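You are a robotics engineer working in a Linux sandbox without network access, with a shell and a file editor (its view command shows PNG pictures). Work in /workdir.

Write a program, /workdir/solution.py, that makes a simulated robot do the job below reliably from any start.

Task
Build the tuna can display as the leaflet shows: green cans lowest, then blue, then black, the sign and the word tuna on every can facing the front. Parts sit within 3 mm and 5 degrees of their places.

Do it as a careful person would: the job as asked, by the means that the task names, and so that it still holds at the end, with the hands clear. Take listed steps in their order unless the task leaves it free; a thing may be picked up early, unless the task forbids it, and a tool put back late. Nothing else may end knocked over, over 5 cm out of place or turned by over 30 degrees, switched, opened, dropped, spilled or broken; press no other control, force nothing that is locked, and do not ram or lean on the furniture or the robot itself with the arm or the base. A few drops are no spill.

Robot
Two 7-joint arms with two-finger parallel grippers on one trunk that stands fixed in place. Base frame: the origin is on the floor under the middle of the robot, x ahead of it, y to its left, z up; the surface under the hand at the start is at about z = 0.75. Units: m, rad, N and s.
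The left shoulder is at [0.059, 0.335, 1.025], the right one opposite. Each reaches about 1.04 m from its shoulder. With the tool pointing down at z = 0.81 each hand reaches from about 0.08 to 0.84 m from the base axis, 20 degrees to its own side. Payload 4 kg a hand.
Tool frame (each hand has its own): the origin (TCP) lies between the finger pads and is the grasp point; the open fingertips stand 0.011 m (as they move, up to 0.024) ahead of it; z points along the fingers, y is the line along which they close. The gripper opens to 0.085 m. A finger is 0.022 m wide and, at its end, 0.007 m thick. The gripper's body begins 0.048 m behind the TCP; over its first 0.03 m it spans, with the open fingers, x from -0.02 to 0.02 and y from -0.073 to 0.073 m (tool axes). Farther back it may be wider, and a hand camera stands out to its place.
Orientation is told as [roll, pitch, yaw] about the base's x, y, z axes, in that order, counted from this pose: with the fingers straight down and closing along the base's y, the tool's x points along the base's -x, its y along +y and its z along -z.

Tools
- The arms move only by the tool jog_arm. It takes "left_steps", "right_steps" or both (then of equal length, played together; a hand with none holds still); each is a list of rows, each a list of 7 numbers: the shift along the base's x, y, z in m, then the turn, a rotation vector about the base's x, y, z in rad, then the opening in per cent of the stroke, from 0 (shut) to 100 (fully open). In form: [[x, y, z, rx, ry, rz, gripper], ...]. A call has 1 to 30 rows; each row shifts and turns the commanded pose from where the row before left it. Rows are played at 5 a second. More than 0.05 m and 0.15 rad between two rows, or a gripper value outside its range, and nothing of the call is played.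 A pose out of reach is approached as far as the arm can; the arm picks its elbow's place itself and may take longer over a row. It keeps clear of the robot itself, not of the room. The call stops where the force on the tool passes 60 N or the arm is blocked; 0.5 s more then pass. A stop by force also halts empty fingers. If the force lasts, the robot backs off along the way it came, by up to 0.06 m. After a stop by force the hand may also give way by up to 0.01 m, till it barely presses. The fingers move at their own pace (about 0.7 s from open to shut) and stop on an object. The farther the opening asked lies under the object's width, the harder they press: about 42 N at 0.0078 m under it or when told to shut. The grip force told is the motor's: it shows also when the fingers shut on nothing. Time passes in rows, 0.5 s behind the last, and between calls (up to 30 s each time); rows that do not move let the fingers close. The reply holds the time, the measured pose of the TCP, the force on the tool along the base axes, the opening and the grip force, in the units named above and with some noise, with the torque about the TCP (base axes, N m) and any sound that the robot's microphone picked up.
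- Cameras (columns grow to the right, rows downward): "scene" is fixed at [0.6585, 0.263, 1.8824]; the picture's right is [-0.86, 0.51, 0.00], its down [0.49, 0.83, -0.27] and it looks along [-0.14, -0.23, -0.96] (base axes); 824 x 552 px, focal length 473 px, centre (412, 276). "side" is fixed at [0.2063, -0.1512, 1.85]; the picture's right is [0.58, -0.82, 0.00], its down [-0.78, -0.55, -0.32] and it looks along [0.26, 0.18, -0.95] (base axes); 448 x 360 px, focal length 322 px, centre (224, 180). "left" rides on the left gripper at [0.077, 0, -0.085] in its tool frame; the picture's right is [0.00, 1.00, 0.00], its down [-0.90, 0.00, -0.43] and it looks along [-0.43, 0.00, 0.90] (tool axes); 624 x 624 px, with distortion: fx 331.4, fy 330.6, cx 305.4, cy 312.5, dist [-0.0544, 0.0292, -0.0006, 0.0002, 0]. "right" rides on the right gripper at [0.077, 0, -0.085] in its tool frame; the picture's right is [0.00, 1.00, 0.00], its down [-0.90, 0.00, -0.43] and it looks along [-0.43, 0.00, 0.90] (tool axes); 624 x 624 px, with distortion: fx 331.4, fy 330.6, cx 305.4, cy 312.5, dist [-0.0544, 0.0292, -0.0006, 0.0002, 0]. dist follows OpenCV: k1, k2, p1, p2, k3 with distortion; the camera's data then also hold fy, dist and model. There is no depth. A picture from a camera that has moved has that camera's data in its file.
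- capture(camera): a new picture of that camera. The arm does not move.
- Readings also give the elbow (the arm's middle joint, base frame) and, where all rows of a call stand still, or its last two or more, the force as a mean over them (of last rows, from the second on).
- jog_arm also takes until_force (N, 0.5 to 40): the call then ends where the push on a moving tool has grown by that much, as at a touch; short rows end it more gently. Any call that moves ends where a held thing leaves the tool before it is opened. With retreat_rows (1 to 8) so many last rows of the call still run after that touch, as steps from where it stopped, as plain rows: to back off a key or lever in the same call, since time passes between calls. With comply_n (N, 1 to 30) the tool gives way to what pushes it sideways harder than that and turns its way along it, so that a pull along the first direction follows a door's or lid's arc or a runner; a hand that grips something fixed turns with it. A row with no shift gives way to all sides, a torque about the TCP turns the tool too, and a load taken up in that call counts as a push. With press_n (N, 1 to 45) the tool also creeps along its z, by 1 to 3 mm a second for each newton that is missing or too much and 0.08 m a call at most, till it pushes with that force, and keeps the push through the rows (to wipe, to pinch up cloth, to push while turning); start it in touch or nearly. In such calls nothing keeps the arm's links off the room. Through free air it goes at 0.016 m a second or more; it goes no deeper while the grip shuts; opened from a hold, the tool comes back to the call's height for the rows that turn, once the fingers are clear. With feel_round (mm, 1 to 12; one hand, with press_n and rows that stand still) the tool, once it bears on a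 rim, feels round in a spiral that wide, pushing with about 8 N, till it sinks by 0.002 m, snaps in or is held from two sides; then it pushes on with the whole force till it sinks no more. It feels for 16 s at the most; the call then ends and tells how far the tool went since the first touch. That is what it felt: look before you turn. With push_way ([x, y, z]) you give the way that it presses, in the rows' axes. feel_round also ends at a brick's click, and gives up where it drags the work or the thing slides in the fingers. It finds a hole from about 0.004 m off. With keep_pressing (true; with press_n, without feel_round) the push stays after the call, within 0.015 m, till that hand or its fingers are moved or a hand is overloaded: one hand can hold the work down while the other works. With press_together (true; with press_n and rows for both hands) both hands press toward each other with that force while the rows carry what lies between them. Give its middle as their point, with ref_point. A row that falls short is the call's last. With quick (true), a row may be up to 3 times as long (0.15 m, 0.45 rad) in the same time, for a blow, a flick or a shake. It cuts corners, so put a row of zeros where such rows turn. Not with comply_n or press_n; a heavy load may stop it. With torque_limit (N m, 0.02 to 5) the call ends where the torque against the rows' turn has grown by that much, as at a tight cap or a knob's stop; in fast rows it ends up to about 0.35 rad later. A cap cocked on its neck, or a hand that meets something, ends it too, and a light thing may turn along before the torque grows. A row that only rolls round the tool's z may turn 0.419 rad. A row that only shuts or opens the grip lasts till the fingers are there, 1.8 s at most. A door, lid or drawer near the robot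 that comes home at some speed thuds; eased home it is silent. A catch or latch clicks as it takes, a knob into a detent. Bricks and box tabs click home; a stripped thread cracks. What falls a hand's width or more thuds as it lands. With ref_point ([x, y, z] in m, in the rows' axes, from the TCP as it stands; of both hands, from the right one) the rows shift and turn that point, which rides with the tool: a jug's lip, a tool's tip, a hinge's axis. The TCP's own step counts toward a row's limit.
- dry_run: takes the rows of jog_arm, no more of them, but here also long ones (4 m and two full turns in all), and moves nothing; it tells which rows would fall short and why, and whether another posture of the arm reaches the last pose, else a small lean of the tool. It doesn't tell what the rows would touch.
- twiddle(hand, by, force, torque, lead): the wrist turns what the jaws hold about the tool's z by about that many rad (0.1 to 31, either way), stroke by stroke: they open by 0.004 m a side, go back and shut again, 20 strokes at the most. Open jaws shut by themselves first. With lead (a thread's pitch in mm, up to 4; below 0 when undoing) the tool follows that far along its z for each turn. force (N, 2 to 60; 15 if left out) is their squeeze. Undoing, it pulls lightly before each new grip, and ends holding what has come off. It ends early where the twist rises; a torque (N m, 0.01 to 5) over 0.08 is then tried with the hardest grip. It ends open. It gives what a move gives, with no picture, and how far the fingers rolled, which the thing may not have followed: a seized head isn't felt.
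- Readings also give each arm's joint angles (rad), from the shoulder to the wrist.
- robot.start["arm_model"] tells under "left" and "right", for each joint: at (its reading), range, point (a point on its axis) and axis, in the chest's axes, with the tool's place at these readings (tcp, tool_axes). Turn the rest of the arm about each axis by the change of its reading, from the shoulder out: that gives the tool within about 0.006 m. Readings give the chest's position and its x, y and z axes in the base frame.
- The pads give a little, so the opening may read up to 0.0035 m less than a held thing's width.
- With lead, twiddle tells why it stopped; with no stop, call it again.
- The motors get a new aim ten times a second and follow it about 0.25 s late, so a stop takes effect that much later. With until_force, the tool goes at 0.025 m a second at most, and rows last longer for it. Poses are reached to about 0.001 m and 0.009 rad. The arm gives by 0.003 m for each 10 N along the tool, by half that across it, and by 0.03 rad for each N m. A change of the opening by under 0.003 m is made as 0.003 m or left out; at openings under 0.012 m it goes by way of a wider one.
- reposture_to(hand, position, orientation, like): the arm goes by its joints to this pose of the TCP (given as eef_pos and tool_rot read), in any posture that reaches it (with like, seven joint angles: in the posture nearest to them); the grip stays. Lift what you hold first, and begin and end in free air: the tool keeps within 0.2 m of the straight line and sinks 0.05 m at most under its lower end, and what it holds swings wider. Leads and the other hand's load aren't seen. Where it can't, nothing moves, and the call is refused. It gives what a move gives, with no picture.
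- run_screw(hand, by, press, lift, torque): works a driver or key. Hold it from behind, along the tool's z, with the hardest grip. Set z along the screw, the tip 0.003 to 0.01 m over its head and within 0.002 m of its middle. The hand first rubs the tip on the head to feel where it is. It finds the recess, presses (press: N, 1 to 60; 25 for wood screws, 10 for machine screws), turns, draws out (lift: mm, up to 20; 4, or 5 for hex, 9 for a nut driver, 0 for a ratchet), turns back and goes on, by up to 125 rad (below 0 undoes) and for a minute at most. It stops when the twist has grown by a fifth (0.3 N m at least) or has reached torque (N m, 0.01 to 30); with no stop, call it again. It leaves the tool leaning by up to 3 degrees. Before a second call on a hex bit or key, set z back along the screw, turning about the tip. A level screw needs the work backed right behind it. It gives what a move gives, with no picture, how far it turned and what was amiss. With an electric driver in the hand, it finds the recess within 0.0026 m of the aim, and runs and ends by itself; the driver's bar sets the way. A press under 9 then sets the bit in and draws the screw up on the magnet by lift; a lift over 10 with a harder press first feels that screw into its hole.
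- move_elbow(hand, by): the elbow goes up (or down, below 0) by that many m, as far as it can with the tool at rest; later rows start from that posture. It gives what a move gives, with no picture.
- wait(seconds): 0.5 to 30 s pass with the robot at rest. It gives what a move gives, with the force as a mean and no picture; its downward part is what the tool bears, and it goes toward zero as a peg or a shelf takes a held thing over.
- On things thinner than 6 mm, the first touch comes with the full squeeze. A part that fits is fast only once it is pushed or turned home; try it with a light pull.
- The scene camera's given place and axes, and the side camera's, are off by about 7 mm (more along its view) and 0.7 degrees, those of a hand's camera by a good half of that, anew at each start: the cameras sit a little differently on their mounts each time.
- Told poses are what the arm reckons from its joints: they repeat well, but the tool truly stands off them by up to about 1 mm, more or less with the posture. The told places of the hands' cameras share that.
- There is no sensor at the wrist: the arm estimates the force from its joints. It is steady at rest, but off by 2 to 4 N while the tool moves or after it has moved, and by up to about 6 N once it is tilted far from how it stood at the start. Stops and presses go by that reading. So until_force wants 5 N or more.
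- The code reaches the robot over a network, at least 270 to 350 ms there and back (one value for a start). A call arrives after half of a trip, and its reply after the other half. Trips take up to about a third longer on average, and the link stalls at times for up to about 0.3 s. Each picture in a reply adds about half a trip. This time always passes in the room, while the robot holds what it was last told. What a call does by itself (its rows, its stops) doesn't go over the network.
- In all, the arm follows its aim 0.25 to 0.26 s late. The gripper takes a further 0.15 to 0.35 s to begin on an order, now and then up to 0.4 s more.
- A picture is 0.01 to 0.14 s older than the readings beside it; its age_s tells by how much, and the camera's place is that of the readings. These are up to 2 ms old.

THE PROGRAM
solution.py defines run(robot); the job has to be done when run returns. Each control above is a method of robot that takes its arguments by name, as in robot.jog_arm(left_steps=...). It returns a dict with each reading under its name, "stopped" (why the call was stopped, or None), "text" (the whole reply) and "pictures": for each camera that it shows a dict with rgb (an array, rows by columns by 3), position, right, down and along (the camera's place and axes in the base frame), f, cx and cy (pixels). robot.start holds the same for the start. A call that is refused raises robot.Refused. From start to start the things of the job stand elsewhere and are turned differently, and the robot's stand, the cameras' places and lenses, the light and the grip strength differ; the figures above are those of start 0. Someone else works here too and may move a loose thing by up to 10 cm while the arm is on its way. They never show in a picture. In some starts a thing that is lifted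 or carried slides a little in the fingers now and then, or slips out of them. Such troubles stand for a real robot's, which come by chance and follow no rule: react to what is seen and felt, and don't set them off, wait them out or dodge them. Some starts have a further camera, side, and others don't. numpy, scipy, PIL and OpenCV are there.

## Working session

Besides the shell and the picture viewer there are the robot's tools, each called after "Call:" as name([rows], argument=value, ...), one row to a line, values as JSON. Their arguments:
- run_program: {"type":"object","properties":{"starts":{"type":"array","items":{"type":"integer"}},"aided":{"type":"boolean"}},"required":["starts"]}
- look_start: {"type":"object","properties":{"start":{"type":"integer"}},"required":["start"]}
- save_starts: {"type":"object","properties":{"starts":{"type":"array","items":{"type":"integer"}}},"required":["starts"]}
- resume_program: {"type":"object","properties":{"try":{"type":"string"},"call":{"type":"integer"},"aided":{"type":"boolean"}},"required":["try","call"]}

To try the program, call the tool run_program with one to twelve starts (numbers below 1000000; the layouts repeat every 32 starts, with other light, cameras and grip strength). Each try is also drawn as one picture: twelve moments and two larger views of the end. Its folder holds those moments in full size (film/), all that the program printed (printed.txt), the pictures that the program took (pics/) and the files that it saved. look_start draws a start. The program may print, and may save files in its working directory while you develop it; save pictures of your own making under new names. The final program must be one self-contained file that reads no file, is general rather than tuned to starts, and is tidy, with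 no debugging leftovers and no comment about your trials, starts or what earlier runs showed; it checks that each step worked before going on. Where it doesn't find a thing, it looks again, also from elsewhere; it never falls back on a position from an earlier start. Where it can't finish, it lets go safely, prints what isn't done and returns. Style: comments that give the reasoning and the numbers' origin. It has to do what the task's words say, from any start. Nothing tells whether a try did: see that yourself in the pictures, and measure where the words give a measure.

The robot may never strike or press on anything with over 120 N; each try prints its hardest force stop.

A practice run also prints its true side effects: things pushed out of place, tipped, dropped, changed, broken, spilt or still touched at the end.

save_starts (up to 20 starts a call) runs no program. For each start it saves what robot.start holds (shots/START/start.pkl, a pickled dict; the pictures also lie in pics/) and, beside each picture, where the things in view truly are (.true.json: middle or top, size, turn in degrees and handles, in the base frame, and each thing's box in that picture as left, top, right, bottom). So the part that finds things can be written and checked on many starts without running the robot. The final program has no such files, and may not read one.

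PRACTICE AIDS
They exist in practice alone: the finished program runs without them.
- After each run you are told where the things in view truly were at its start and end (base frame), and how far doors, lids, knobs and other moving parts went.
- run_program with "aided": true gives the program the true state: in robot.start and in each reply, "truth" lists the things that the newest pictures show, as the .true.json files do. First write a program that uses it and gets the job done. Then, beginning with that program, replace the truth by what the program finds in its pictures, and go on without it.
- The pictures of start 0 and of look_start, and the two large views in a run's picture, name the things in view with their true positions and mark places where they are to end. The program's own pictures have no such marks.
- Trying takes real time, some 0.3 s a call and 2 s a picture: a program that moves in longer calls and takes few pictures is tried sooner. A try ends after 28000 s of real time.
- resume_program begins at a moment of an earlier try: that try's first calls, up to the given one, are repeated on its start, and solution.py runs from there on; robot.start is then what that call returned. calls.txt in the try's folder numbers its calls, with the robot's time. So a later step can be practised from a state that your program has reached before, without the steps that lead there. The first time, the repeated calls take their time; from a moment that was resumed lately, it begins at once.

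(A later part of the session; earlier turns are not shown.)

Call:
run_program(starts=[36,9,37,2], aided=true)

```text
start 36: the program ran to its end; ended at 434 s after 176 calls; force stops 0; side effects: none; picture: runs/015_start36/film.png
truly, at the start (base frame, m): display base middle [0.6, -0.051, 0.772], turned -88.0 degrees; display post middle [0.663, -0.506, 0.756], turned -98.0 degrees; small sweet corn can middle [0.578, 0.167, 0.769], turned -62.0 degrees; small sweet corn can middle [0.567, 0.284, 0.769], turned -117.0 degrees; small sweet corn can middle [0.666, 0.17, 0.769], turned -128.0 degrees; small sweet corn can middle [0.663, 0.27, 0.769], turned -65.0 degrees; long shelf middle [0.796, 0.326, 0.755], turned 74.0 degrees; small spring water can middle [0.57, -0.25, 0.769], turned -125.0 degrees; small spring water can middle [0.586, -0.335, 0.769], turned -76.0 degrees; small spring water can middle [0.611, -0.42, 0.769], turned -24.0 degrees; short shelf middle [0.797, -0.366, 0.755], turned -97.0 degrees; small hot pepper can middle [0.666, -0.25, 0.769], turned -57.0 degrees; small hot pepper can middle [0.671, -0.34, 0.769], turned -98.0 degrees; display sign middle [0.885, -0.352, 0.775], turned 92.0 degrees; leaflet middle [0.816, -0.04, 0.883], turned -90.0 degrees
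truly, at the end (base frame, m): display base middle [0.6, -0.051, 0.772], turned -88.0 degrees; display post middle [0.667, -0.506, 0.756], turned -97.0 degrees; small sweet corn can middle [0.578, 0.167, 0.769], turned -62.0 degrees; small sweet corn can middle [0.567, 0.284, 0.769], turned -117.0 degrees; small sweet corn can middle [0.666, 0.17, 0.769], turned -128.0 degrees; small sweet corn can middle [0.663, 0.27, 0.769], turned -65.0 degrees; long shelf middle [0.796, 0.326, 0.755], turned 74.0 degrees; small spring water can middle [0.57, -0.25, 0.769], turned -125.0 degrees; small spring water can middle [0.586, -0.335, 0.769], turned -76.0 degrees; small spring water can middle [0.611, -0.42, 0.769], turned -24.0 degrees; short shelf middle [0.797, -0.366, 0.755], turned -97.0 degrees; small hot pepper can middle [0.666, -0.25, 0.769], turned -57.0 degrees; small hot pepper can middle [0.671, -0.34, 0.769], turned -98.0 degrees; display sign middle [0.885, -0.352, 0.775], turned 92.0 degrees; corn wheel middle [0.334, 0.628, 0.767], turned 101.0 degrees; corn wheel middle [0.407, 0.628, 0.767], turned 104.0 degrees
'}
   STOP 174 stopped in row 27 (right hand): the arm was blocked; the commanded pose is now the measured one stopped in row 27 [1.2, 0.8, 0.1] 1.297
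   EXTRA 174 {'the right forearm leant on something, up to 48 N': ''}
The right arm was stopped in row 27 (right hand): the arm was blocked; the commanded pose is now the measured one.
Not done: The post won't go to its place. Still to be placed: post, green can, green can, green can, green can, long shelf, blue can, blue can, blue can, short shelf, black can, black can, sign
   EXTRA 176 {'the right forearm leant on something, up to 10 N': ''}
 calls 176 t 433.8 cpu 75 MB 266

start 9: the program ran to its end; ended at 767 s after 306 calls; force stops 0; side effects: none; picture: runs/015_start9/film.png
truly, at the start (base frame, m): display base middle [0.639, 0.111, 0.772], turned -89.0 degrees; display post middle [0.779, -0.351, 0.756], turned -84.0 degrees; small sweet corn can middle [0.569, 0.302, 0.769], turned 120.0 degrees; small sweet corn can middle [0.581, 0.438, 0.769], turned -137.0 degrees; small sweet corn can middle [0.658, 0.318, 0.769], turned -128.0 degrees; small sweet corn can middle [0.714, 0.414, 0.769], turned -90.0 degrees; long shelf middle [0.754, 0.553, 0.755], turned 90.0 degrees; small spring water can middle [0.566, -0.096, 0.769], turned -134.0 degrees; small spring water can middle [0.58, -0.183, 0.769], turned -78.0 degrees; small spring water can middle [0.606, -0.314, 0.769], turned -33.0 degrees; short shelf middle [0.781, -0.2, 0.755], turned -93.0 degrees; small hot pepper can middle [0.656, -0.081, 0.769], turned -53.0 degrees; small hot pepper can middle [0.667, -0.191, 0.769], turned -91.0 degrees; display sign middle [0.865, -0.21, 0.775], turned -95.0 degrees; leaflet middle [0.816, 0.11, 0.883], turned -90.0 degrees
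truly, at the end (base frame, m): display base middle [0.639, 0.111, 0.772], turned -89.0 degrees; display post middle [0.674, 0.111, 0.846], turned 91.0 degrees; small sweet corn can middle [0.569, 0.302, 0.769], turned 120.0 degrees; small sweet corn can middle [0.581, 0.438, 0.769], turned -137.0 degrees; small sweet corn can middle [0.658, 0.318, 0.769], turned -128.0 degrees; small sweet corn can middle [0.714, 0.414, 0.769], turned -90.0 degrees; long shelf middle [0.754, 0.553, 0.755], turned 90.0 degrees; small spring water can middle [0.566, -0.096, 0.769], turned -134.0 degrees; small spring water can middle [0.58, -0.183, 0.769], turned -78.0 degrees; small spring water can middle [0.606, -0.314, 0.769], turned -33.0 degrees; short shelf middle [0.785, -0.199, 0.755], turned -93.0 degrees; small hot pepper can middle [0.656, -0.081, 0.769], turned -53.0 degrees; small hot pepper can middle [0.667, -0.191, 0.769], turned -91.0 degrees; display sign middle [0.856, -0.228, 0.767], turned -106.0 degrees
ured one.
   EXTRA 299 {'the right forearm leant on something, up to 17 N': ''}
   STOP 303 stopped in row 8 (right hand): the arm was blocked; the commanded pose is now the measured one stopped in row 8  [-0.3, 1.6, 0.3] 1.388
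   EXTRA 303 {'the right forearm leant on something, up to 24 N': ''}
The right arm was stopped in row 8 (right hand): the arm was blocked; the commanded pose is now the measured one.
Not done: The sign won't go to its place. Still to be placed: green can, green can, green can, green can, long shelf, blue can, blue can, blue can, short shelf, black can, black can, sign
 calls 306 t 766.5 cpu 135 MB 254

start 37: the program ran to its end; ended at 418 s after 176 calls; force stops 0; side effects: none; picture: runs/015_start37/film.png
truly, at the start (base frame, m): display base middle [0.55, 0.017, 0.772], turned -81.0 degrees; display post middle [0.676, -0.432, 0.756], turned -79.0 degrees; small sweet corn can middle [0.531, 0.215, 0.769], turned -66.0 degrees; small sweet corn can middle [0.539, 0.312, 0.769], turned -110.0 degrees; small sweet corn can middle [0.616, 0.22, 0.769], turned -128.0 degrees; small sweet corn can middle [0.668, 0.351, 0.769], turned -84.0 degrees; long shelf middle [0.769, 0.365, 0.755], turned -88.0 degrees; small spring water can middle [0.534, -0.171, 0.769], turned -95.0 degrees; small spring water can middle [0.516, -0.262, 0.769], turned -71.0 degrees; small spring water can middle [0.538, -0.417, 0.769], turned -31.0 degrees; short shelf middle [0.736, -0.284, 0.755], turned -91.0 degrees; small hot pepper can middle [0.619, -0.184, 0.769], turned -54.0 degrees; small hot pepper can middle [0.608, -0.278, 0.769], turned -93.0 degrees; display sign middle [0.834, -0.347, 0.775], turned -89.0 degrees; leaflet middle [0.769, 0.023, 0.883], turned -90.0 degrees
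truly, at the end (base frame, m): display base middle [0.55, 0.017, 0.772], turned -81.0 degrees; display post middle [0.676, -0.43, 0.756], turned -79.0 degrees; small sweet corn can middle [0.531, 0.215, 0.769], turned -66.0 degrees; small sweet corn can middle [0.539, 0.312, 0.769], turned -110.0 degrees; small sweet corn can middle [0.616, 0.22, 0.769], turned -128.0 degrees; small sweet corn can middle [0.668, 0.351, 0.769], turned -84.0 degrees; long shelf middle [0.769, 0.365, 0.755], turned -88.0 degrees; small spring water can middle [0.534, -0.171, 0.769], turned -95.0 degrees; small spring water can middle [0.516, -0.262, 0.769], turned -71.0 degrees; small spring water can middle [0.538, -0.417, 0.769], turned -31.0 degrees; short shelf middle [0.736, -0.284, 0.755], turned -91.0 degrees; small hot pepper can middle [0.619, -0.184, 0.769], turned -54.0 degrees; small hot pepper can middle [0.608, -0.278, 0.769], turned -93.0 degrees; display sign middle [0.834, -0.347, 0.775], turned -89.0 degrees
): the arm was blocked (forearm on something outside); the commanded pose is now  stopped in row 27 [2.4, 0.2, 1.8] 1.21
   EXTRA 174 {'the right forearm leant on something, up to 66 N': ''}
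The right arm was stopped in row 27 (right hand): the arm was blocked (forearm on something outside); the commanded pose is now the measured one.
Not done: The post won't go to its place. Still to be placed: post, green can, green can, green can, green can, long shelf, blue can, blue can, blue can, short shelf, black can, black can, sign
   EXTRA 176 {'the right forearm leant on something, up to 8 N': ''}
 calls 176 t 417.9 cpu 82 MB 266

start 2: the program ran to its end; ended at 429 s after 178 calls; force stops 0; side effects: none; picture: runs/015_start2/film.png
truly, at the start (base frame, m): display base middle [0.548, 0.068, 0.772], turned -83.0 degrees; display post middle [0.712, -0.38, 0.756], turned -88.0 degrees; small sweet corn can middle [0.506, 0.266, 0.769], turned -65.0 degrees; small sweet corn can middle [0.51, 0.388, 0.769], turned -115.0 degrees; small sweet corn can middle [0.609, 0.265, 0.769], turned -126.0 degrees; small sweet corn can middle [0.601, 0.413, 0.769], turned -65.0 degrees; long shelf middle [0.729, 0.448, 0.755], turned -98.0 degrees; small spring water can middle [0.526, -0.149, 0.769], turned 135.0 degrees; small spring water can middle [0.504, -0.234, 0.769], turned -82.0 degrees; small spring water can middle [0.538, -0.344, 0.769], turned -23.0 degrees; short shelf middle [0.722, -0.239, 0.755], turned -96.0 degrees; small hot pepper can middle [0.616, -0.154, 0.769], turned -54.0 degrees; small hot pepper can middle [0.596, -0.254, 0.769], turned -99.0 degrees; display sign middle [0.823, -0.266, 0.775], turned -85.0 degrees; leaflet middle [0.766, 0.06, 0.883], turned -90.0 degrees
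truly, at the end (base frame, m): display base middle [0.548, 0.068, 0.772], turned -83.0 degrees; display post middle [0.712, -0.38, 0.756], turned -89.0 degrees; small sweet corn can middle [0.506, 0.266, 0.769], turned -65.0 degrees; small sweet corn can middle [0.51, 0.388, 0.769], turned -115.0 degrees; small sweet corn can middle [0.609, 0.265, 0.769], turned -126.0 degrees; small sweet corn can middle [0.601, 0.413, 0.769], turned -65.0 degrees; long shelf middle [0.729, 0.448, 0.755], turned -98.0 degrees; small spring water can middle [0.526, -0.149, 0.769], turned 135.0 degrees; small spring water can middle [0.504, -0.234, 0.769], turned -82.0 degrees; small spring water can middle [0.538, -0.344, 0.769], turned -23.0 degrees; short shelf middle [0.722, -0.239, 0.755], turned -96.0 degrees; small hot pepper can middle [0.616, -0.154, 0.769], turned -54.0 degrees; small hot pepper can middle [0.596, -0.254, 0.769], turned -99.0 degrees; display sign middle [0.823, -0.266, 0.775], turned -85.0 degrees
he arm was blocked (forearm on something outside); the commanded pose is now  stopped in row 24 [1.2, -0.7, -0.2] 1.171
   EXTRA 176 {'the right forearm leant on something, up to 45 N': ''}
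The right arm was stopped in row 24 (right hand): the arm was blocked (forearm on something outside); the commanded pose is now the measured one.
Not done: The post won't go to its place. Still to be placed: post, green can, green can, green can, green can, long shelf, blue can, blue can, blue can, short shelf, black can, black can, sign
   EXTRA 178 {'the right forearm leant on something, up to 12 N': ''}
 calls 178 t 429.4 cpu 100 MB 263
```

```bash
cd /workdir && wc -l src/*.py && cat src/e_plan.py | head -420
```

```text
   408 src/a_geo.py
   268 src/b_vision.py
   274 src/c_find.py
   142 src/d_arm.py
   377 src/e_plan.py
   541 src/f_job.py
  2010 total
from d_arm import *  # DEV
# ---------------------------------------------------------------------------- planning

@dataclass
class Grip:
    """The tool's pose in a part's frame: as the hand goes for it, and once it is held."""
    before: np.ndarray
    held: np.ndarray
    width: float
    opening: float
    cost: float


@functools.lru_cache(maxsize=None)
def grips(kind):
    """All ways to hold a part. A hand that leans to its camera's side sees the part's foot and
    its place best, and keeps clear of the post; those grips cost least."""

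    def grip(spot, width, yaw, lean, depth, cost, spare=16):
        """The fingertips stand depth mm beyond that spot of the part."""
        pose = tool_pose(*np.multiply(spot, MM), yaw, lean) @ shift(z=depth * MM - tip_ahead(width * MM))
        return Grip(pose, pose, width * MM, (width + spare) * MM, cost)

    def to_table(height, lean):
        """The depth that leaves a leaning pad's lower corner 1.5 mm over the table."""
        lean = np.radians(abs(lean))
        return (height - 1.5 - 11 * np.sin(lean)) / np.cos(lean)

    def turned(ways, pose):
        return [replace(way, before=pose @ way.before, held=pose @ way.held) for way in ways]

    def tipping(ways, tips):
        """Close to the wall the hand has to lean out: shutting, the fingers tip the part to them."""
        return [replace(way, opening=min(way.opening + tip * MM, 0.078), cost=way.cost + tip / 20,
                        before=shift(edge) @ turn("y", np.sign(edge) * tip) @ shift(-edge) @ way.held)
                for way in ways for edge in (-way.width / 2, way.width / 2) for tip in tips]

    upside_down = part(kind, np.eye(4)).flipped("x").pose
    if kind in CANS:  # the fingertips end 3 mm or more above the pockets' rims
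        ways = [grip((0, 0, 24), 53, yaw, lean, 14, abs(lean - 18) / 20, spare=12)
                for lean in (-90, -58, 45, -12, 0, 10, 18, 28) for yaw in range(0, 360, 15)]
        return ways + turned(ways[:72], upside_down)  # the steep ones are for a fallen can
    if kind == "post":  # either end may go down and either face to the front
        ways = [grip((0, 0, z), width, yaw, lean, to_table(half, 90 - lean), abs(lean - 48) / 20 + abs(z) / 60)
                for width, half, yaw in ((30, 6, 0), (12, 15, 90))
                for z in (-25, 0, 25, 50) for lean in (40, 48, 56, 65, 80)]
        return [replace(way, before=turn("x", a) @ turn("z", b) @ way.held)
                for way in ways for a in (0, 180) for b in (0, 180)]
    if kind == "sign":
        ways = [grip((0, 0, 36), 24, yaw, lean, 18, abs(lean - 20) / 30, spare=24)
                for yaw in (90, 270) for lean in (-58, -45, -30, -15, 0, 15, 25, 35, 45)]
        flat = [grip((0, 0, 14), 50, yaw, lean, to_table(12, lean), 1)
                for yaw in (90, 270) for lean in (-45, 0, 30, 45)]
        faces = [shift(z=25 * MM) @ turn("y", side) @ shift(z=-12 * MM) for side in (90, -90)]
        fallen = turned(ways, upside_down) + turned(flat, faces[0]) + turned(flat, faces[1])
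        return ways + tipping(ways, (10, 20, 30)) + fallen
    # The more the fingers lean over the tray, the farther back on the tab they have to be.
    by_tab = [grip((abs(lean) / 6 - 7, 0, 6), 46, yaw, lean, to_table(6, lean), abs(lean - 25) / 30)
              for yaw in (0, 180) for lean in (-12, 0, 12, 20, 28, 35, 42)]
    by_tray = [grip((ROW_X, y, 6), 58.6, yaw, lean, to_table(6, lean), 1 + abs(lean - 15) / 30, spare=12)
               for y in (-45, 45) for yaw in (90, 270) for lean in (-25, -12, 0, 12, 25)]
    return by_tab + by_tray


@dataclass(eq=False)
class Place:
    """Where a part is to go: its pose on a support, and how far it slides down into that."""
    support: Thing
    offset: np.ndarray
    depth: float = 0.0
    seated: Thing = None  # stands for the part once it is built in

    def pose(self, height=0.0):
        return shift(z=height) @ self.support.pose @ self.offset


def leaflet_steps(base):
    """The steps that follow the base in the leaflet, each as the places that it fills."""

    def place(kind, support, spot, depth):
        offset = shift(*np.multiply(spot, MM))
        return Place(support, offset, depth * MM, part(kind, support.pose @ offset))

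    def on_post(kind, depth):
        return place(kind, steps[0][0].seated, (0, 0, POST_LENGTH / 2 - depth), depth)

    steps = [[place("post", base, (0, 0, PLATE + POST_LENGTH / 2), SOCKET_TOP - PLATE)]]
    tier, floor, free = base, PLATE, POST_LENGTH
    for kind, count, shelf_kind in zip(CANS, (4, 3, 2), ("long shelf", "short shelf", None)):
        row = sorted((np.arange(count) - (count - 1) / 2) * PITCH, key=abs)
        steps.append([place(kind, tier, (ROW_X, y, floor), RIM) for y in row])
        free -= CAN_HEIGHT
        if shelf_kind:
            steps.append([on_post(shelf_kind, free)])
            tier, floor, free = steps[-1][0].seated, SHELF_FLOOR, free - SHELF_FLOOR
    return steps + [[on_post("sign", SIGN_SOCKET)]]


@dataclass
class Plan:
    arm: Arm
    thing: Thing
    grip: Grip
    place: Place
    picked: tuple = None     # once it is gripped: the part as it stood, and the last view of it there
    held: np.ndarray = None  # the tool's pose in the part's frame, as last seen

    @property
    def part_pose(self):
        return self.arm.tool @ inv(self.held)


APPROACH = 0.08  # the open hand comes and goes this far along its own axis
SAG = 0.012      # room that is left under a part, in case it slides down in the fingers
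LIFT = 0.06      # lifts a part over the cans
HOVER = 0.025    # over the mouth of its place
RELEASE = 0.008  # by how much the fingers open to let go: 4 mm a side fits between the cans
MOST_STRAIN = 2.4


class Scene:
    """What stands where, and the planning of moves through it."""

    def __init__(self, arms, bench):
        self.arms, self.bench = arms, bench
        self.leaflet = Thing("leaflet", LEAFLET, bench.pose @ SHEET)
        self.loose, self.built = [], []
        self.most_strain = MOST_STRAIN

    @property
    def missing(self):
        return list((KIT - Counter(thing.kind for thing in self.built + self.loose)).elements())

    def arms_for(self, thing):
        """The arm on a thing's own side, and the other one."""
        return self.arms[::1 if thing.middle[1] > self.bench.pose[1, 3] else -1]

    def slide(self, thing, pose):
        """Notes that a built part has slid to this pose. The base is loose, and takes all along."""
        move = shift(*pose[:2, 3]) @ turn("z", yaw_of(pose) - yaw_of(thing.pose)) @ shift(*-thing.pose[:2, 3])
        for other in self.built if thing.kind == "base" else [thing]:
            other.pose = move @ other.pose

    def on_bench(self, thing):
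        return BENCH.distance(apply(inv(self.bench.pose), thing.skin) * [1, 1, 0]).max() <= 0

    def besides(self, *things):
        """All that stands on the bench but these."""
        return [self.leaflet] + [other for other in self.built + self.loose if other not in things]

    def obstacles(self, arm, *besides):
        idle = [Thing("hand", Cylinder(100, -355, 25), other.tool) for other in self.arms if other is not arm]
        return [Thing("walls", WALLS, self.bench.pose), *idle, *self.besides(*besides)]

    def strain(self, arm, postures):
        """Above 1 where a move leaves little room for the model's errors: where the elbow, which
        is 0.13 m thick, gets within 0.06 m of a wall, or a joint turns by over 0.3 rad in a row."""
        if postures is None:
            return np.inf
        elbows = np.array([arm.chain(posture)[1][3] for posture in postures])
        gaps = np.maximum(WALLS.distance(apply(inv(self.bench.pose), elbows)) - 0.065, MM)
        return max(min(0.06, 1.3 * gaps[0]) / gaps.min(), abs(np.diff(postures, axis=0)).max() / 0.3)

    def follow(self, arm, joints, poses):
        """The joint angles at the end of a path, or None if the arm can't take it."""
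        postures = None if joints is None else arm.follow(joints, poses)
        return postures[-1] if self.strain(arm, postures) < self.most_strain else None

    def routes(self, start, end, loaded):
        """Ways from start to end, low and direct ones first: up, toward the robot, across while
        turning, and down again."""
        level = loaded and abs(tilt_of(start @ loaded.pose) - tilt_of(end @ loaded.pose)) < 45
        if not loaded:
            yield [line(start, end, laps=laps) for laps in (0, 1, -1)]
        for rise, room, across in itertools.product((0, 0.04, 0.09, 0.16), (0, 0.2, 0.33), (1, 0, 2)):
            z = max(start[2, 3], end[2, 3]) + rise
            vias = [pose.copy() for pose in (start, start, end, end)]
            for via in vias:
                via[2, 3] = z
            for via in vias[1:3]:
                via[0, 3] = min(via[0, 3], self.bench.pose[0, 3] - room)
                via[1, 3] = (start, via, end)[across][1, 3]
            lead = line(start, vias[0]) + line(vias[0], vias[1])
            tail = line(vias[2], vias[3]) + line(vias[3], end)
            yield [lead + line(vias[1], vias[2], level=level, laps=laps) + tail for laps in (0, 1, -1)]

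    def free_routes(self, arm, joints, start, end, opening, thing=None, load=None):
        """Free paths for the hand, each with its strain. If thing is carried, load is that thing
        in the tool's frame."""
        obstacles = [self.bench, *self.obstacles(arm, thing)]

        def gap(pose):
            skin = apply(pose, load.skin if load else np.zeros((0, 3)))
            carried = clearance(np.r_[skin, skin - [0, 0, SAG]], obstacles, enough=0.01)
            return min(hand_clearance(pose, opening, obstacles, 0.01), carried)

        needed = min(0.008, gap(start) - 0.5 * MM, gap(end) - 0.5 * MM)
        for paths in self.routes(start, end, load):
            for path in sorted(paths, key=len)[:2]:
                if arm.may_spin(joints, [start, *path]) and all(gap(pose) > needed for pose in path[::4]):
                    strain = self.strain(arm, arm.follow(joints, path))
                    if strain < self.most_strain and all(gap(pose) > needed for pose in path):
                        yield strain, path

    def best_routes(self, *trip):
        """Up to eight free paths, the strained ones last."""
        strained = []
        for strain, path in itertools.islice(self.free_routes(*trip), 8):
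            if strain <= 1:
                yield path
            else:
                strained.append((strain + 0.05 * len(strained), path))
        yield from (path for _, path in sorted(strained, key=lambda pair: pair[0]))

    def arrive(self, arm, joints, *trip):
        """The joint angles after the best free path, or None."""
        path = None if joints is None else next(self.best_routes(arm, joints, *trip), None)
        return None if path is None else arm.follow(joints, path)[-1]

    def lift(self, pose):
        """The move that frees a part at this pose: over the cans, or all the way off the post."""
        below = apply(self.built[0].pose, [0, 0, (PLATE + POST_LENGTH) * MM]) - origin(pose)
        return shift(z=max(below[2] + HOVER, 0) if np.hypot(*below[:2]) < 0.02 else LIFT)

    def room_to_pick(self, arm, thing, grip):
        """The smallest gap while the hand comes, shuts and lifts; below 0 if it can't."""
        tool = thing.pose @ grip.before
        stages = [(tool, grip.opening), (tool, grip.width), (tool @ shift(z=-0.03), grip.opening),
                  (tool @ shift(z=-APPROACH), grip.opening), (self.lift(thing.pose) @ tool, grip.width)]
        return self.room(arm, thing, stages)

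    def room_to_place(self, arm, thing, place, grip, least=0.0):
        tool, opening = place.pose() @ grip.held, grip.width + RELEASE
        stages = [(tool @ shift(z=-back), opening) for back in (0, 0.03, APPROACH)]
        stages += [(shift(z=z) @ tool, grip.width) for z in np.linspace(0, place.depth + HOVER, 3)]
        return self.room(arm, thing, stages, least)

    def room(self, arm, thing, stages, least=0.0):
        if not all(arm.reaches(tool) and tool[2, 2] < -0.3 for tool, _ in stages):
            return -1.0
        gap, obstacles = 0.008, self.obstacles(arm, thing)
        for tool, opening in stages:
            gap = hand_clearance(tool, opening, obstacles, gap)
            if gap < least or hand_clearance(tool, opening, [self.bench], 0) < -3 * MM:
                return -1.0
        return gap

    def feasible(self, plan):
        """Plays the whole transfer through on the arm's model."""
        arm, thing, grip, place = plan.arm, plan.thing, plan.grip, plan.place
        pick, put = thing.pose @ grip.before, place.pose() @ grip.held
        near, lifted = pick @ shift(z=-APPROACH), self.lift(thing.pose) @ pick
        over = shift(z=place.depth + HOVER) @ put
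        joints = self.arrive(arm, arm.joints, arm.tool, near, grip.opening)
        joints = self.follow(arm, joints, line(near, pick) + line(pick, lifted))
        joints = self.arrive(arm, joints, lifted, over, grip.width, thing, thing.at(inv(grip.held)))
        return self.follow(arm, joints, line(over, put) + line(put, put @ shift(z=-APPROACH))) is not None

    def options(self, arm, thing, place, choice):
        """Plans with the grips of this choice that have room at both ends, the best first."""
        options = []
        for grip in choice:
            here = self.room_to_pick(arm, thing, grip)
            there = self.room_to_place(arm, thing, place, grip) if here >= 0 else -1
            if there >= 0:
                options.append((grip.cost - (here + there) / 0.005, Plan(arm, thing, grip, place)))
        return [plan for _, plan in sorted(options, key=lambda option: option[0])]

    def unhandiness(self, point):
        """How far a point is from the middle of an arm's side, where the hand can lean all ways."""
        x, y, _ = apply(inv(self.bench.pose), point)
        return np.hypot(x + 0.26, abs(y) - 0.32)

    def free_places(self, arm, thing, ways):
        """Spots on the table with room for the fingers all round, the handiest first, each in
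        all of these attitudes."""
        spots = itertools.product(np.arange(-0.36, -0.08, 0.04), arm.side * np.arange(0.2, 0.52, 0.05), [-TABLE_Z])
        for spot in sorted(spots, key=lambda spot: self.unhandiness(apply(self.bench.pose, spot))):
            for attitude in ways:
                place = Place(self.bench, shift(*spot) @ resting(thing.kind, attitude).pose)
                there = thing.at(place.pose())
                if self.on_bench(there) and clearance(there.skin, self.obstacles(arm, thing)) > 0.02:
                    yield place

    def plan_stopover(self, arm, thing, ways, next_move):
        """A move to a spot on the table, in one of these attitudes, from where there is a next move."""
        ways = [turn("z", arm.side * yaw) @ way for yaw in (20, -20, 70, -70, 115, -115, 160, -160) for way in ways]
        taking = [grip for grip in grips(thing.kind) if self.room_to_pick(arm, thing, grip) >= 0]
        places = itertools.islice(self.free_places(arm, thing, ways), 100 if taking else 0)
        for plans in itertools.islice(filter(None, (self.options(arm, thing, p, taking) for p in places)), 20):
            plan = next(filter(self.feasible, plans[:3]), None)
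            if plan:
                now, thing.pose = thing.pose, plan.place.pose()
                leads_on, thing.pose = next_move(), now
                if leads_on:
                    return plan
        return None

    def plan_righting(self, arm, thing):
        """One grip tips a part by a quarter turn, round the line along which the fingers close. So
        what is upside down goes onto its side first, and so does a sign that lies flat."""
        if thing.pose[2, 2] < -0.7 or (thing.kind == "sign" and abs(thing.pose[2, 0]) > 0.7):
            ways = [turn("x", 90) @ turn("z", roll) for roll in range(0, 360, 90 if thing.kind in CANS else 180)]
            return self.plan_stopover(arm, thing, ways, lambda: self.plan_righting(arm, thing))
        return self.plan_stopover(arm, thing, [np.eye(4)], lambda: True)

    def plan_move(self, thing, goal):
        """The next move toward having this part at the goal, or None. The arm on the part's own
        side is asked first, for the other one would have to reach over the display."""
        near, far = self.arms_for(thing)
        as_it_is = [levelled(thing)]
        if thing.kind != "post" and tilt_of(thing.pose) > 45:
            return (self.plan_righting(near, thing)
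                    or self.plan_stopover(near, thing, as_it_is, lambda: self.plan_righting(near, thing))
                    or self.plan_righting(far, thing)
                    or self.plan_stopover(far, thing, as_it_is, lambda: self.plan_righting(far, thing)))
        if is_askew(thing):  # its tilt isn't known well enough to build it in from there
            return (self.plan_stopover(near, thing, as_it_is, lambda: True)
                    or self.plan_stopover(far, thing, as_it_is, lambda: True))
        fitting = {arm: [grip for grip in grips(thing.kind) if self.room_to_place(arm, thing, goal, grip) >= 0]
                   for arm in self.arms}

        def direct(arm):
            return next(filter(self.feasible, self.options(arm, thing, goal, fitting[arm])[:10]), None)

        laid_out = attitudes("post") if thing.kind == "post" else [np.eye(4)]
        return (direct(near)
                or (fitting[near] and self.plan_stopover(near, thing, laid_out, lambda: direct(near)))
                or direct(far)
                or self.plan_stopover(near, thing, laid_out, lambda: direct(far))
                or self.plan_stopover(far, thing, laid_out, lambda: direct(far)))

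    def plan_clearing(self, thing):
        """A move that takes a neighbour out of the fingers' way, or None."""
        gaps = {other: clearance(thing.skin, [other]) for other in self.loose if other is not thing}
        for other in sorted(gaps, key=gaps.get):
            plan = gaps[other] < 0.05 and self.plan_stopover(
                self.arms_for(other)[0], other, [levelled(other)], lambda: clearance(thing.skin, [other]) > 0.05)
            if plan:
                return plan
        return None

    def plan_drag(self, thing):
        """Where no finger fits beside a part, the shut fingertips draw it into the open by its top."""
        arm, _ = self.arms_for(thing)
        obstacles = self.obstacles(arm, thing)

        def gain(way):
            gaps = [clearance(thing.skin + share * origin(way), obstacles) for share in np.linspace(0, 1, 12)]
            free = self.on_bench(thing.at(way @ thing.pose)) and min(gaps) > min(gaps[0], 4 * MM) - MM
            nearer = self.unhandiness(thing.middle) - self.unhandiness(apply(way, thing.middle))
            return gaps[-1] - gaps[0] + 0.3 * nearer if free else 0

        way = max((shift(*apply(turn("z", yaw), [length, 0, 0]))
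                   for length in (0.04, 0.08, 0.14, 0.2) for yaw in range(0, 360, 15)), key=gain)
        top = thing.middle[2] + resting(thing.kind, levelled(thing)).middle[2] - TABLE_Z
        for lean, yaw in itertools.product((10, 25, 40), sorted(range(-150, 181, 30), key=abs)):
            tool = tool_pose(*thing.middle[:2], top, yaw, lean) @ shift(-11 * MM, 0, -tip_ahead(0))
            grip = Grip(inv(thing.pose) @ tool, inv(thing.pose) @ tool, 0, 0, 0)
            plan = Plan(arm, thing, grip, Place(self.bench, inv(self.bench.pose) @ way @ thing.pose))
            if gain(way) > 0.01 and self.options(arm, thing, plan.place, [grip]) and self.feasible(plan):
                return plan
        return None

    def choose(self, goal):
        """The next move toward filling a place, or None. It is planned with less strain than is
        allowed when it is made, for the arm never goes quite like its model."""
        things = sorted((thing for thing in self.loose if thing.kind == goal.seated.kind),
                        key=lambda thing: distance(thing.pose, goal.pose()))
        planners = (lambda thing: self.plan_move(thing, goal), self.plan_clearing, self.plan_drag)
        plan = None
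        for planner, self.most_strain, thing in itertools.product(planners, (1.5, 2.1), things):
            plan = plan or planner(thing)
        self.most_strain = MOST_STRAIN
        return plan
```

```bash
cd /workdir && cat src/d_arm.py
```

```text
from c_find import *  # DEV
# ---------------------------------------------------------------------------- an arm

class Arm:
    """One arm: its readings, a model of how it will move, and the calls that move it."""

    REACH = 0.722        # shoulder to wrist; stretched it is 0.735, where the arm can't steer
    WRIST = 0.31         # from the TCP back to the wrist joint
    POSTURE = [0.0, 0.0, 0.0, 1.8, 0.0, 1.4, 2.8]  # the joints at home

    def __init__(self, robot, name):
        self.robot, self.name, self.side = robot, name, 1 if name == "left" else -1
        model = robot.start["arm_model"][name]
        chest = shift(*robot.start["chest position"])
        self.points = apply(chest, model["point"])
        self.axes = unit(np.array(model["axis"]))
        self.modelled_at = np.array(model["at"])
        self.low, self.high = np.add(model["range"], [0.2, -0.2]).T  # the robot shuns the ends
        self.modelled_tool = chest @ shift(*model["tcp"])
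        self.modelled_tool[:3, :3] = Rotation.from_matrix(np.array(model["tool_axes"]).T).as_matrix()
        self.home = tool_pose(0.36, 0.33 * self.side, 1.08, 20 * self.side)
        self.mount_error = np.eye(4)
        self.asked_opening = FULL_OPENING
        self.read(robot.start)

    def read(self, reply):
        self.joints = np.array(reply[self.name + "_joint angles"])
        roll, pitch, yaw = np.degrees(reply[self.name + "_tool_rot"])
        self.tool = tool_pose(*reply[self.name + "_eef_pos"], yaw, -pitch, roll)
        self.opening = reply[self.name + "_opening"]
        self.force = np.array(reply[self.name + "_contact_force"])
        self.stopped = reply["stopped"]

    def chain(self, joints):
        """The tool's pose, and a point on each joint's axis and that axis, at these angles."""
        turns = Rotation.from_rotvec(self.axes * (joints - self.modelled_at)[:, None]).as_matrix()
        pose, points, axes = np.eye(4), np.zeros((7, 3)), np.zeros((7, 3))
        for i, (point, axis, matrix) in enumerate(zip(self.points, self.axes, turns)):
            points[i], axes[i] = pose[:3, :3] @ point + pose[:3, 3], pose[:3, :3] @ axis
            pose[:3, :3] = pose[:3, :3] @ matrix
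            pose[:3, 3] = points[i] - pose[:3, :3] @ point
        return pose @ self.modelled_tool, points, axes

    def follow(self, joints, poses):
        """The joint angles along a path, from these on, or None if the arm can't keep to it. Like
        the robot, this takes the smallest joint steps and works round a joint that is at its end."""
        result = [joints]
        for pose in poses:
            before = joints
            for _ in range(6):
                tool, points, axes = self.chain(joints)
                miss = np.r_[origin(pose) - origin(tool), rotation_between(tool, pose)]
                if np.linalg.norm(miss) < 0.002:
                    break
                jacobian = np.r_[np.cross(axes, origin(tool) - points).T, axes.T]
                for _ in range(2):
                    step = jacobian.T @ np.linalg.solve(jacobian @ jacobian.T + 1e-5 * np.eye(6), miss)
                    at_end = ((joints <= self.low) & (step < 0)) | ((joints >= self.high) & (step > 0))
                    jacobian[:, at_end] = 0
                joints = np.clip(joints + step, self.low, self.high)
            else:
                return None
            if abs(joints - before).max() > 0.7:  # so fast only close to a singular posture
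                return None
            result.append(joints)
        return np.array(result)

    def reaches(self, pose):
        return 0.28 < np.linalg.norm(apply(pose, [0, 0, -self.WRIST]) - self.points[1]) < self.REACH

    def may_spin(self, joints, poses):
        """A quick test before follow: the path is in reach and doesn't wind the wrist far too far."""
        spin = sum(np.arctan2(b[:3, 0] @ a[:3, 1], b[:3, 0] @ a[:3, 0]) for a, b in zip(poses, poses[1:]))
        sense = self.axes[6] @ self.modelled_tool[:3, 2]
        return abs(joints[6] + sense * spin) < self.high[6] + 2 and all(map(self.reaches, poses[1:]))

    def paced(self, poses):
        """The same path, with more rows where a joint would have to go faster than 1.25 rad/s."""
        steps = abs(np.diff(self.follow(self.joints, poses), axis=0)).max(axis=1)
        return [pose for a, b, step in zip([self.tool, *poses], poses, steps)
                for pose in line(a, b, 0.05, rows=int(step / 0.25) + 1)]

    def rows(self, poses):
        percent = float(np.clip(100 * self.asked_opening / FULL_OPENING, 0, 100))
        return [[*(origin(b) - origin(a)).tolist(), *rotation_between(a, b).round(6).tolist(), percent]
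                for a, b in zip([self.tool, *poses], poses)]

    def can_play(self, poses):
        """Asks the robot itself: near a singular posture its joints may go another way."""
        some = poses[::-1][::1 + len(poses) // 30][::-1]
        return f"{self.name} hand would fall short" not in self.robot.dry_run(**{self.name + "_steps": self.rows(some)})

    def play(self, poses, **options):
        """Goes through the poses. False if the robot stopped it."""
        rows = self.rows(poses)
        for first in range(0, len(rows), 30):
            self.read(self.robot.jog_arm(**{self.name + "_steps": rows[first:first + 30]}, **options))
            if self.stopped:
                return False
        return True

    def move(self, pose, step=0.03, **options):
        return self.play(line(self.tool, pose, step), **options)

    def reposture(self, position, lean, like):
        orientation = np.radians([0, -lean, yaw_of(self.home)]).tolist()
        try:
            self.read(self.robot.reposture_to(hand=self.name, position=list(position),
                                              orientation=orientation, like=list(like)))
        except self.robot.Refused:
            print("   REFUSED reposture", lean, self.joints)  # DEV
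            return False
        return True

    def straighten(self):
        """From high above the bench: to the home pose with the elbow up and the wrist unwound."""
        home = origin(self.home)
        if distance(self.tool, self.home) < 0.02 and abs(self.joints - self.POSTURE).max() < 0.4:
            return
        if self.reposture(home, 0, self.POSTURE):
            return
        # A wrist that is bent backward can only be rolled over while it is nearly straight.
        self.move(tool_pose(home[0], self.tool[1, 3], home[2], yaw_of(self.tool)))
        for like in (self.joints, self.POSTURE):
            self.reposture([0.58, self.tool[1, 3], 1.25], 70, like)
        if not self.reposture(home, 0, self.POSTURE):
            self.reposture(home, 0, self.joints)

    def grip(self, opening):
        self.asked_opening = opening
        self.play([self.tool] * 2)

    def rest(self, seconds=0.5):
        self.read(self.robot.wait(seconds=seconds))

    def look(self):
        """The arm is still creeping when a move returns, and a picture is older than its pose."""
        self.rest()
        picture = self.robot.capture(camera=self.name)["pictures"][self.name]
        return View(picture, self.opening, self.mount_error)
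```

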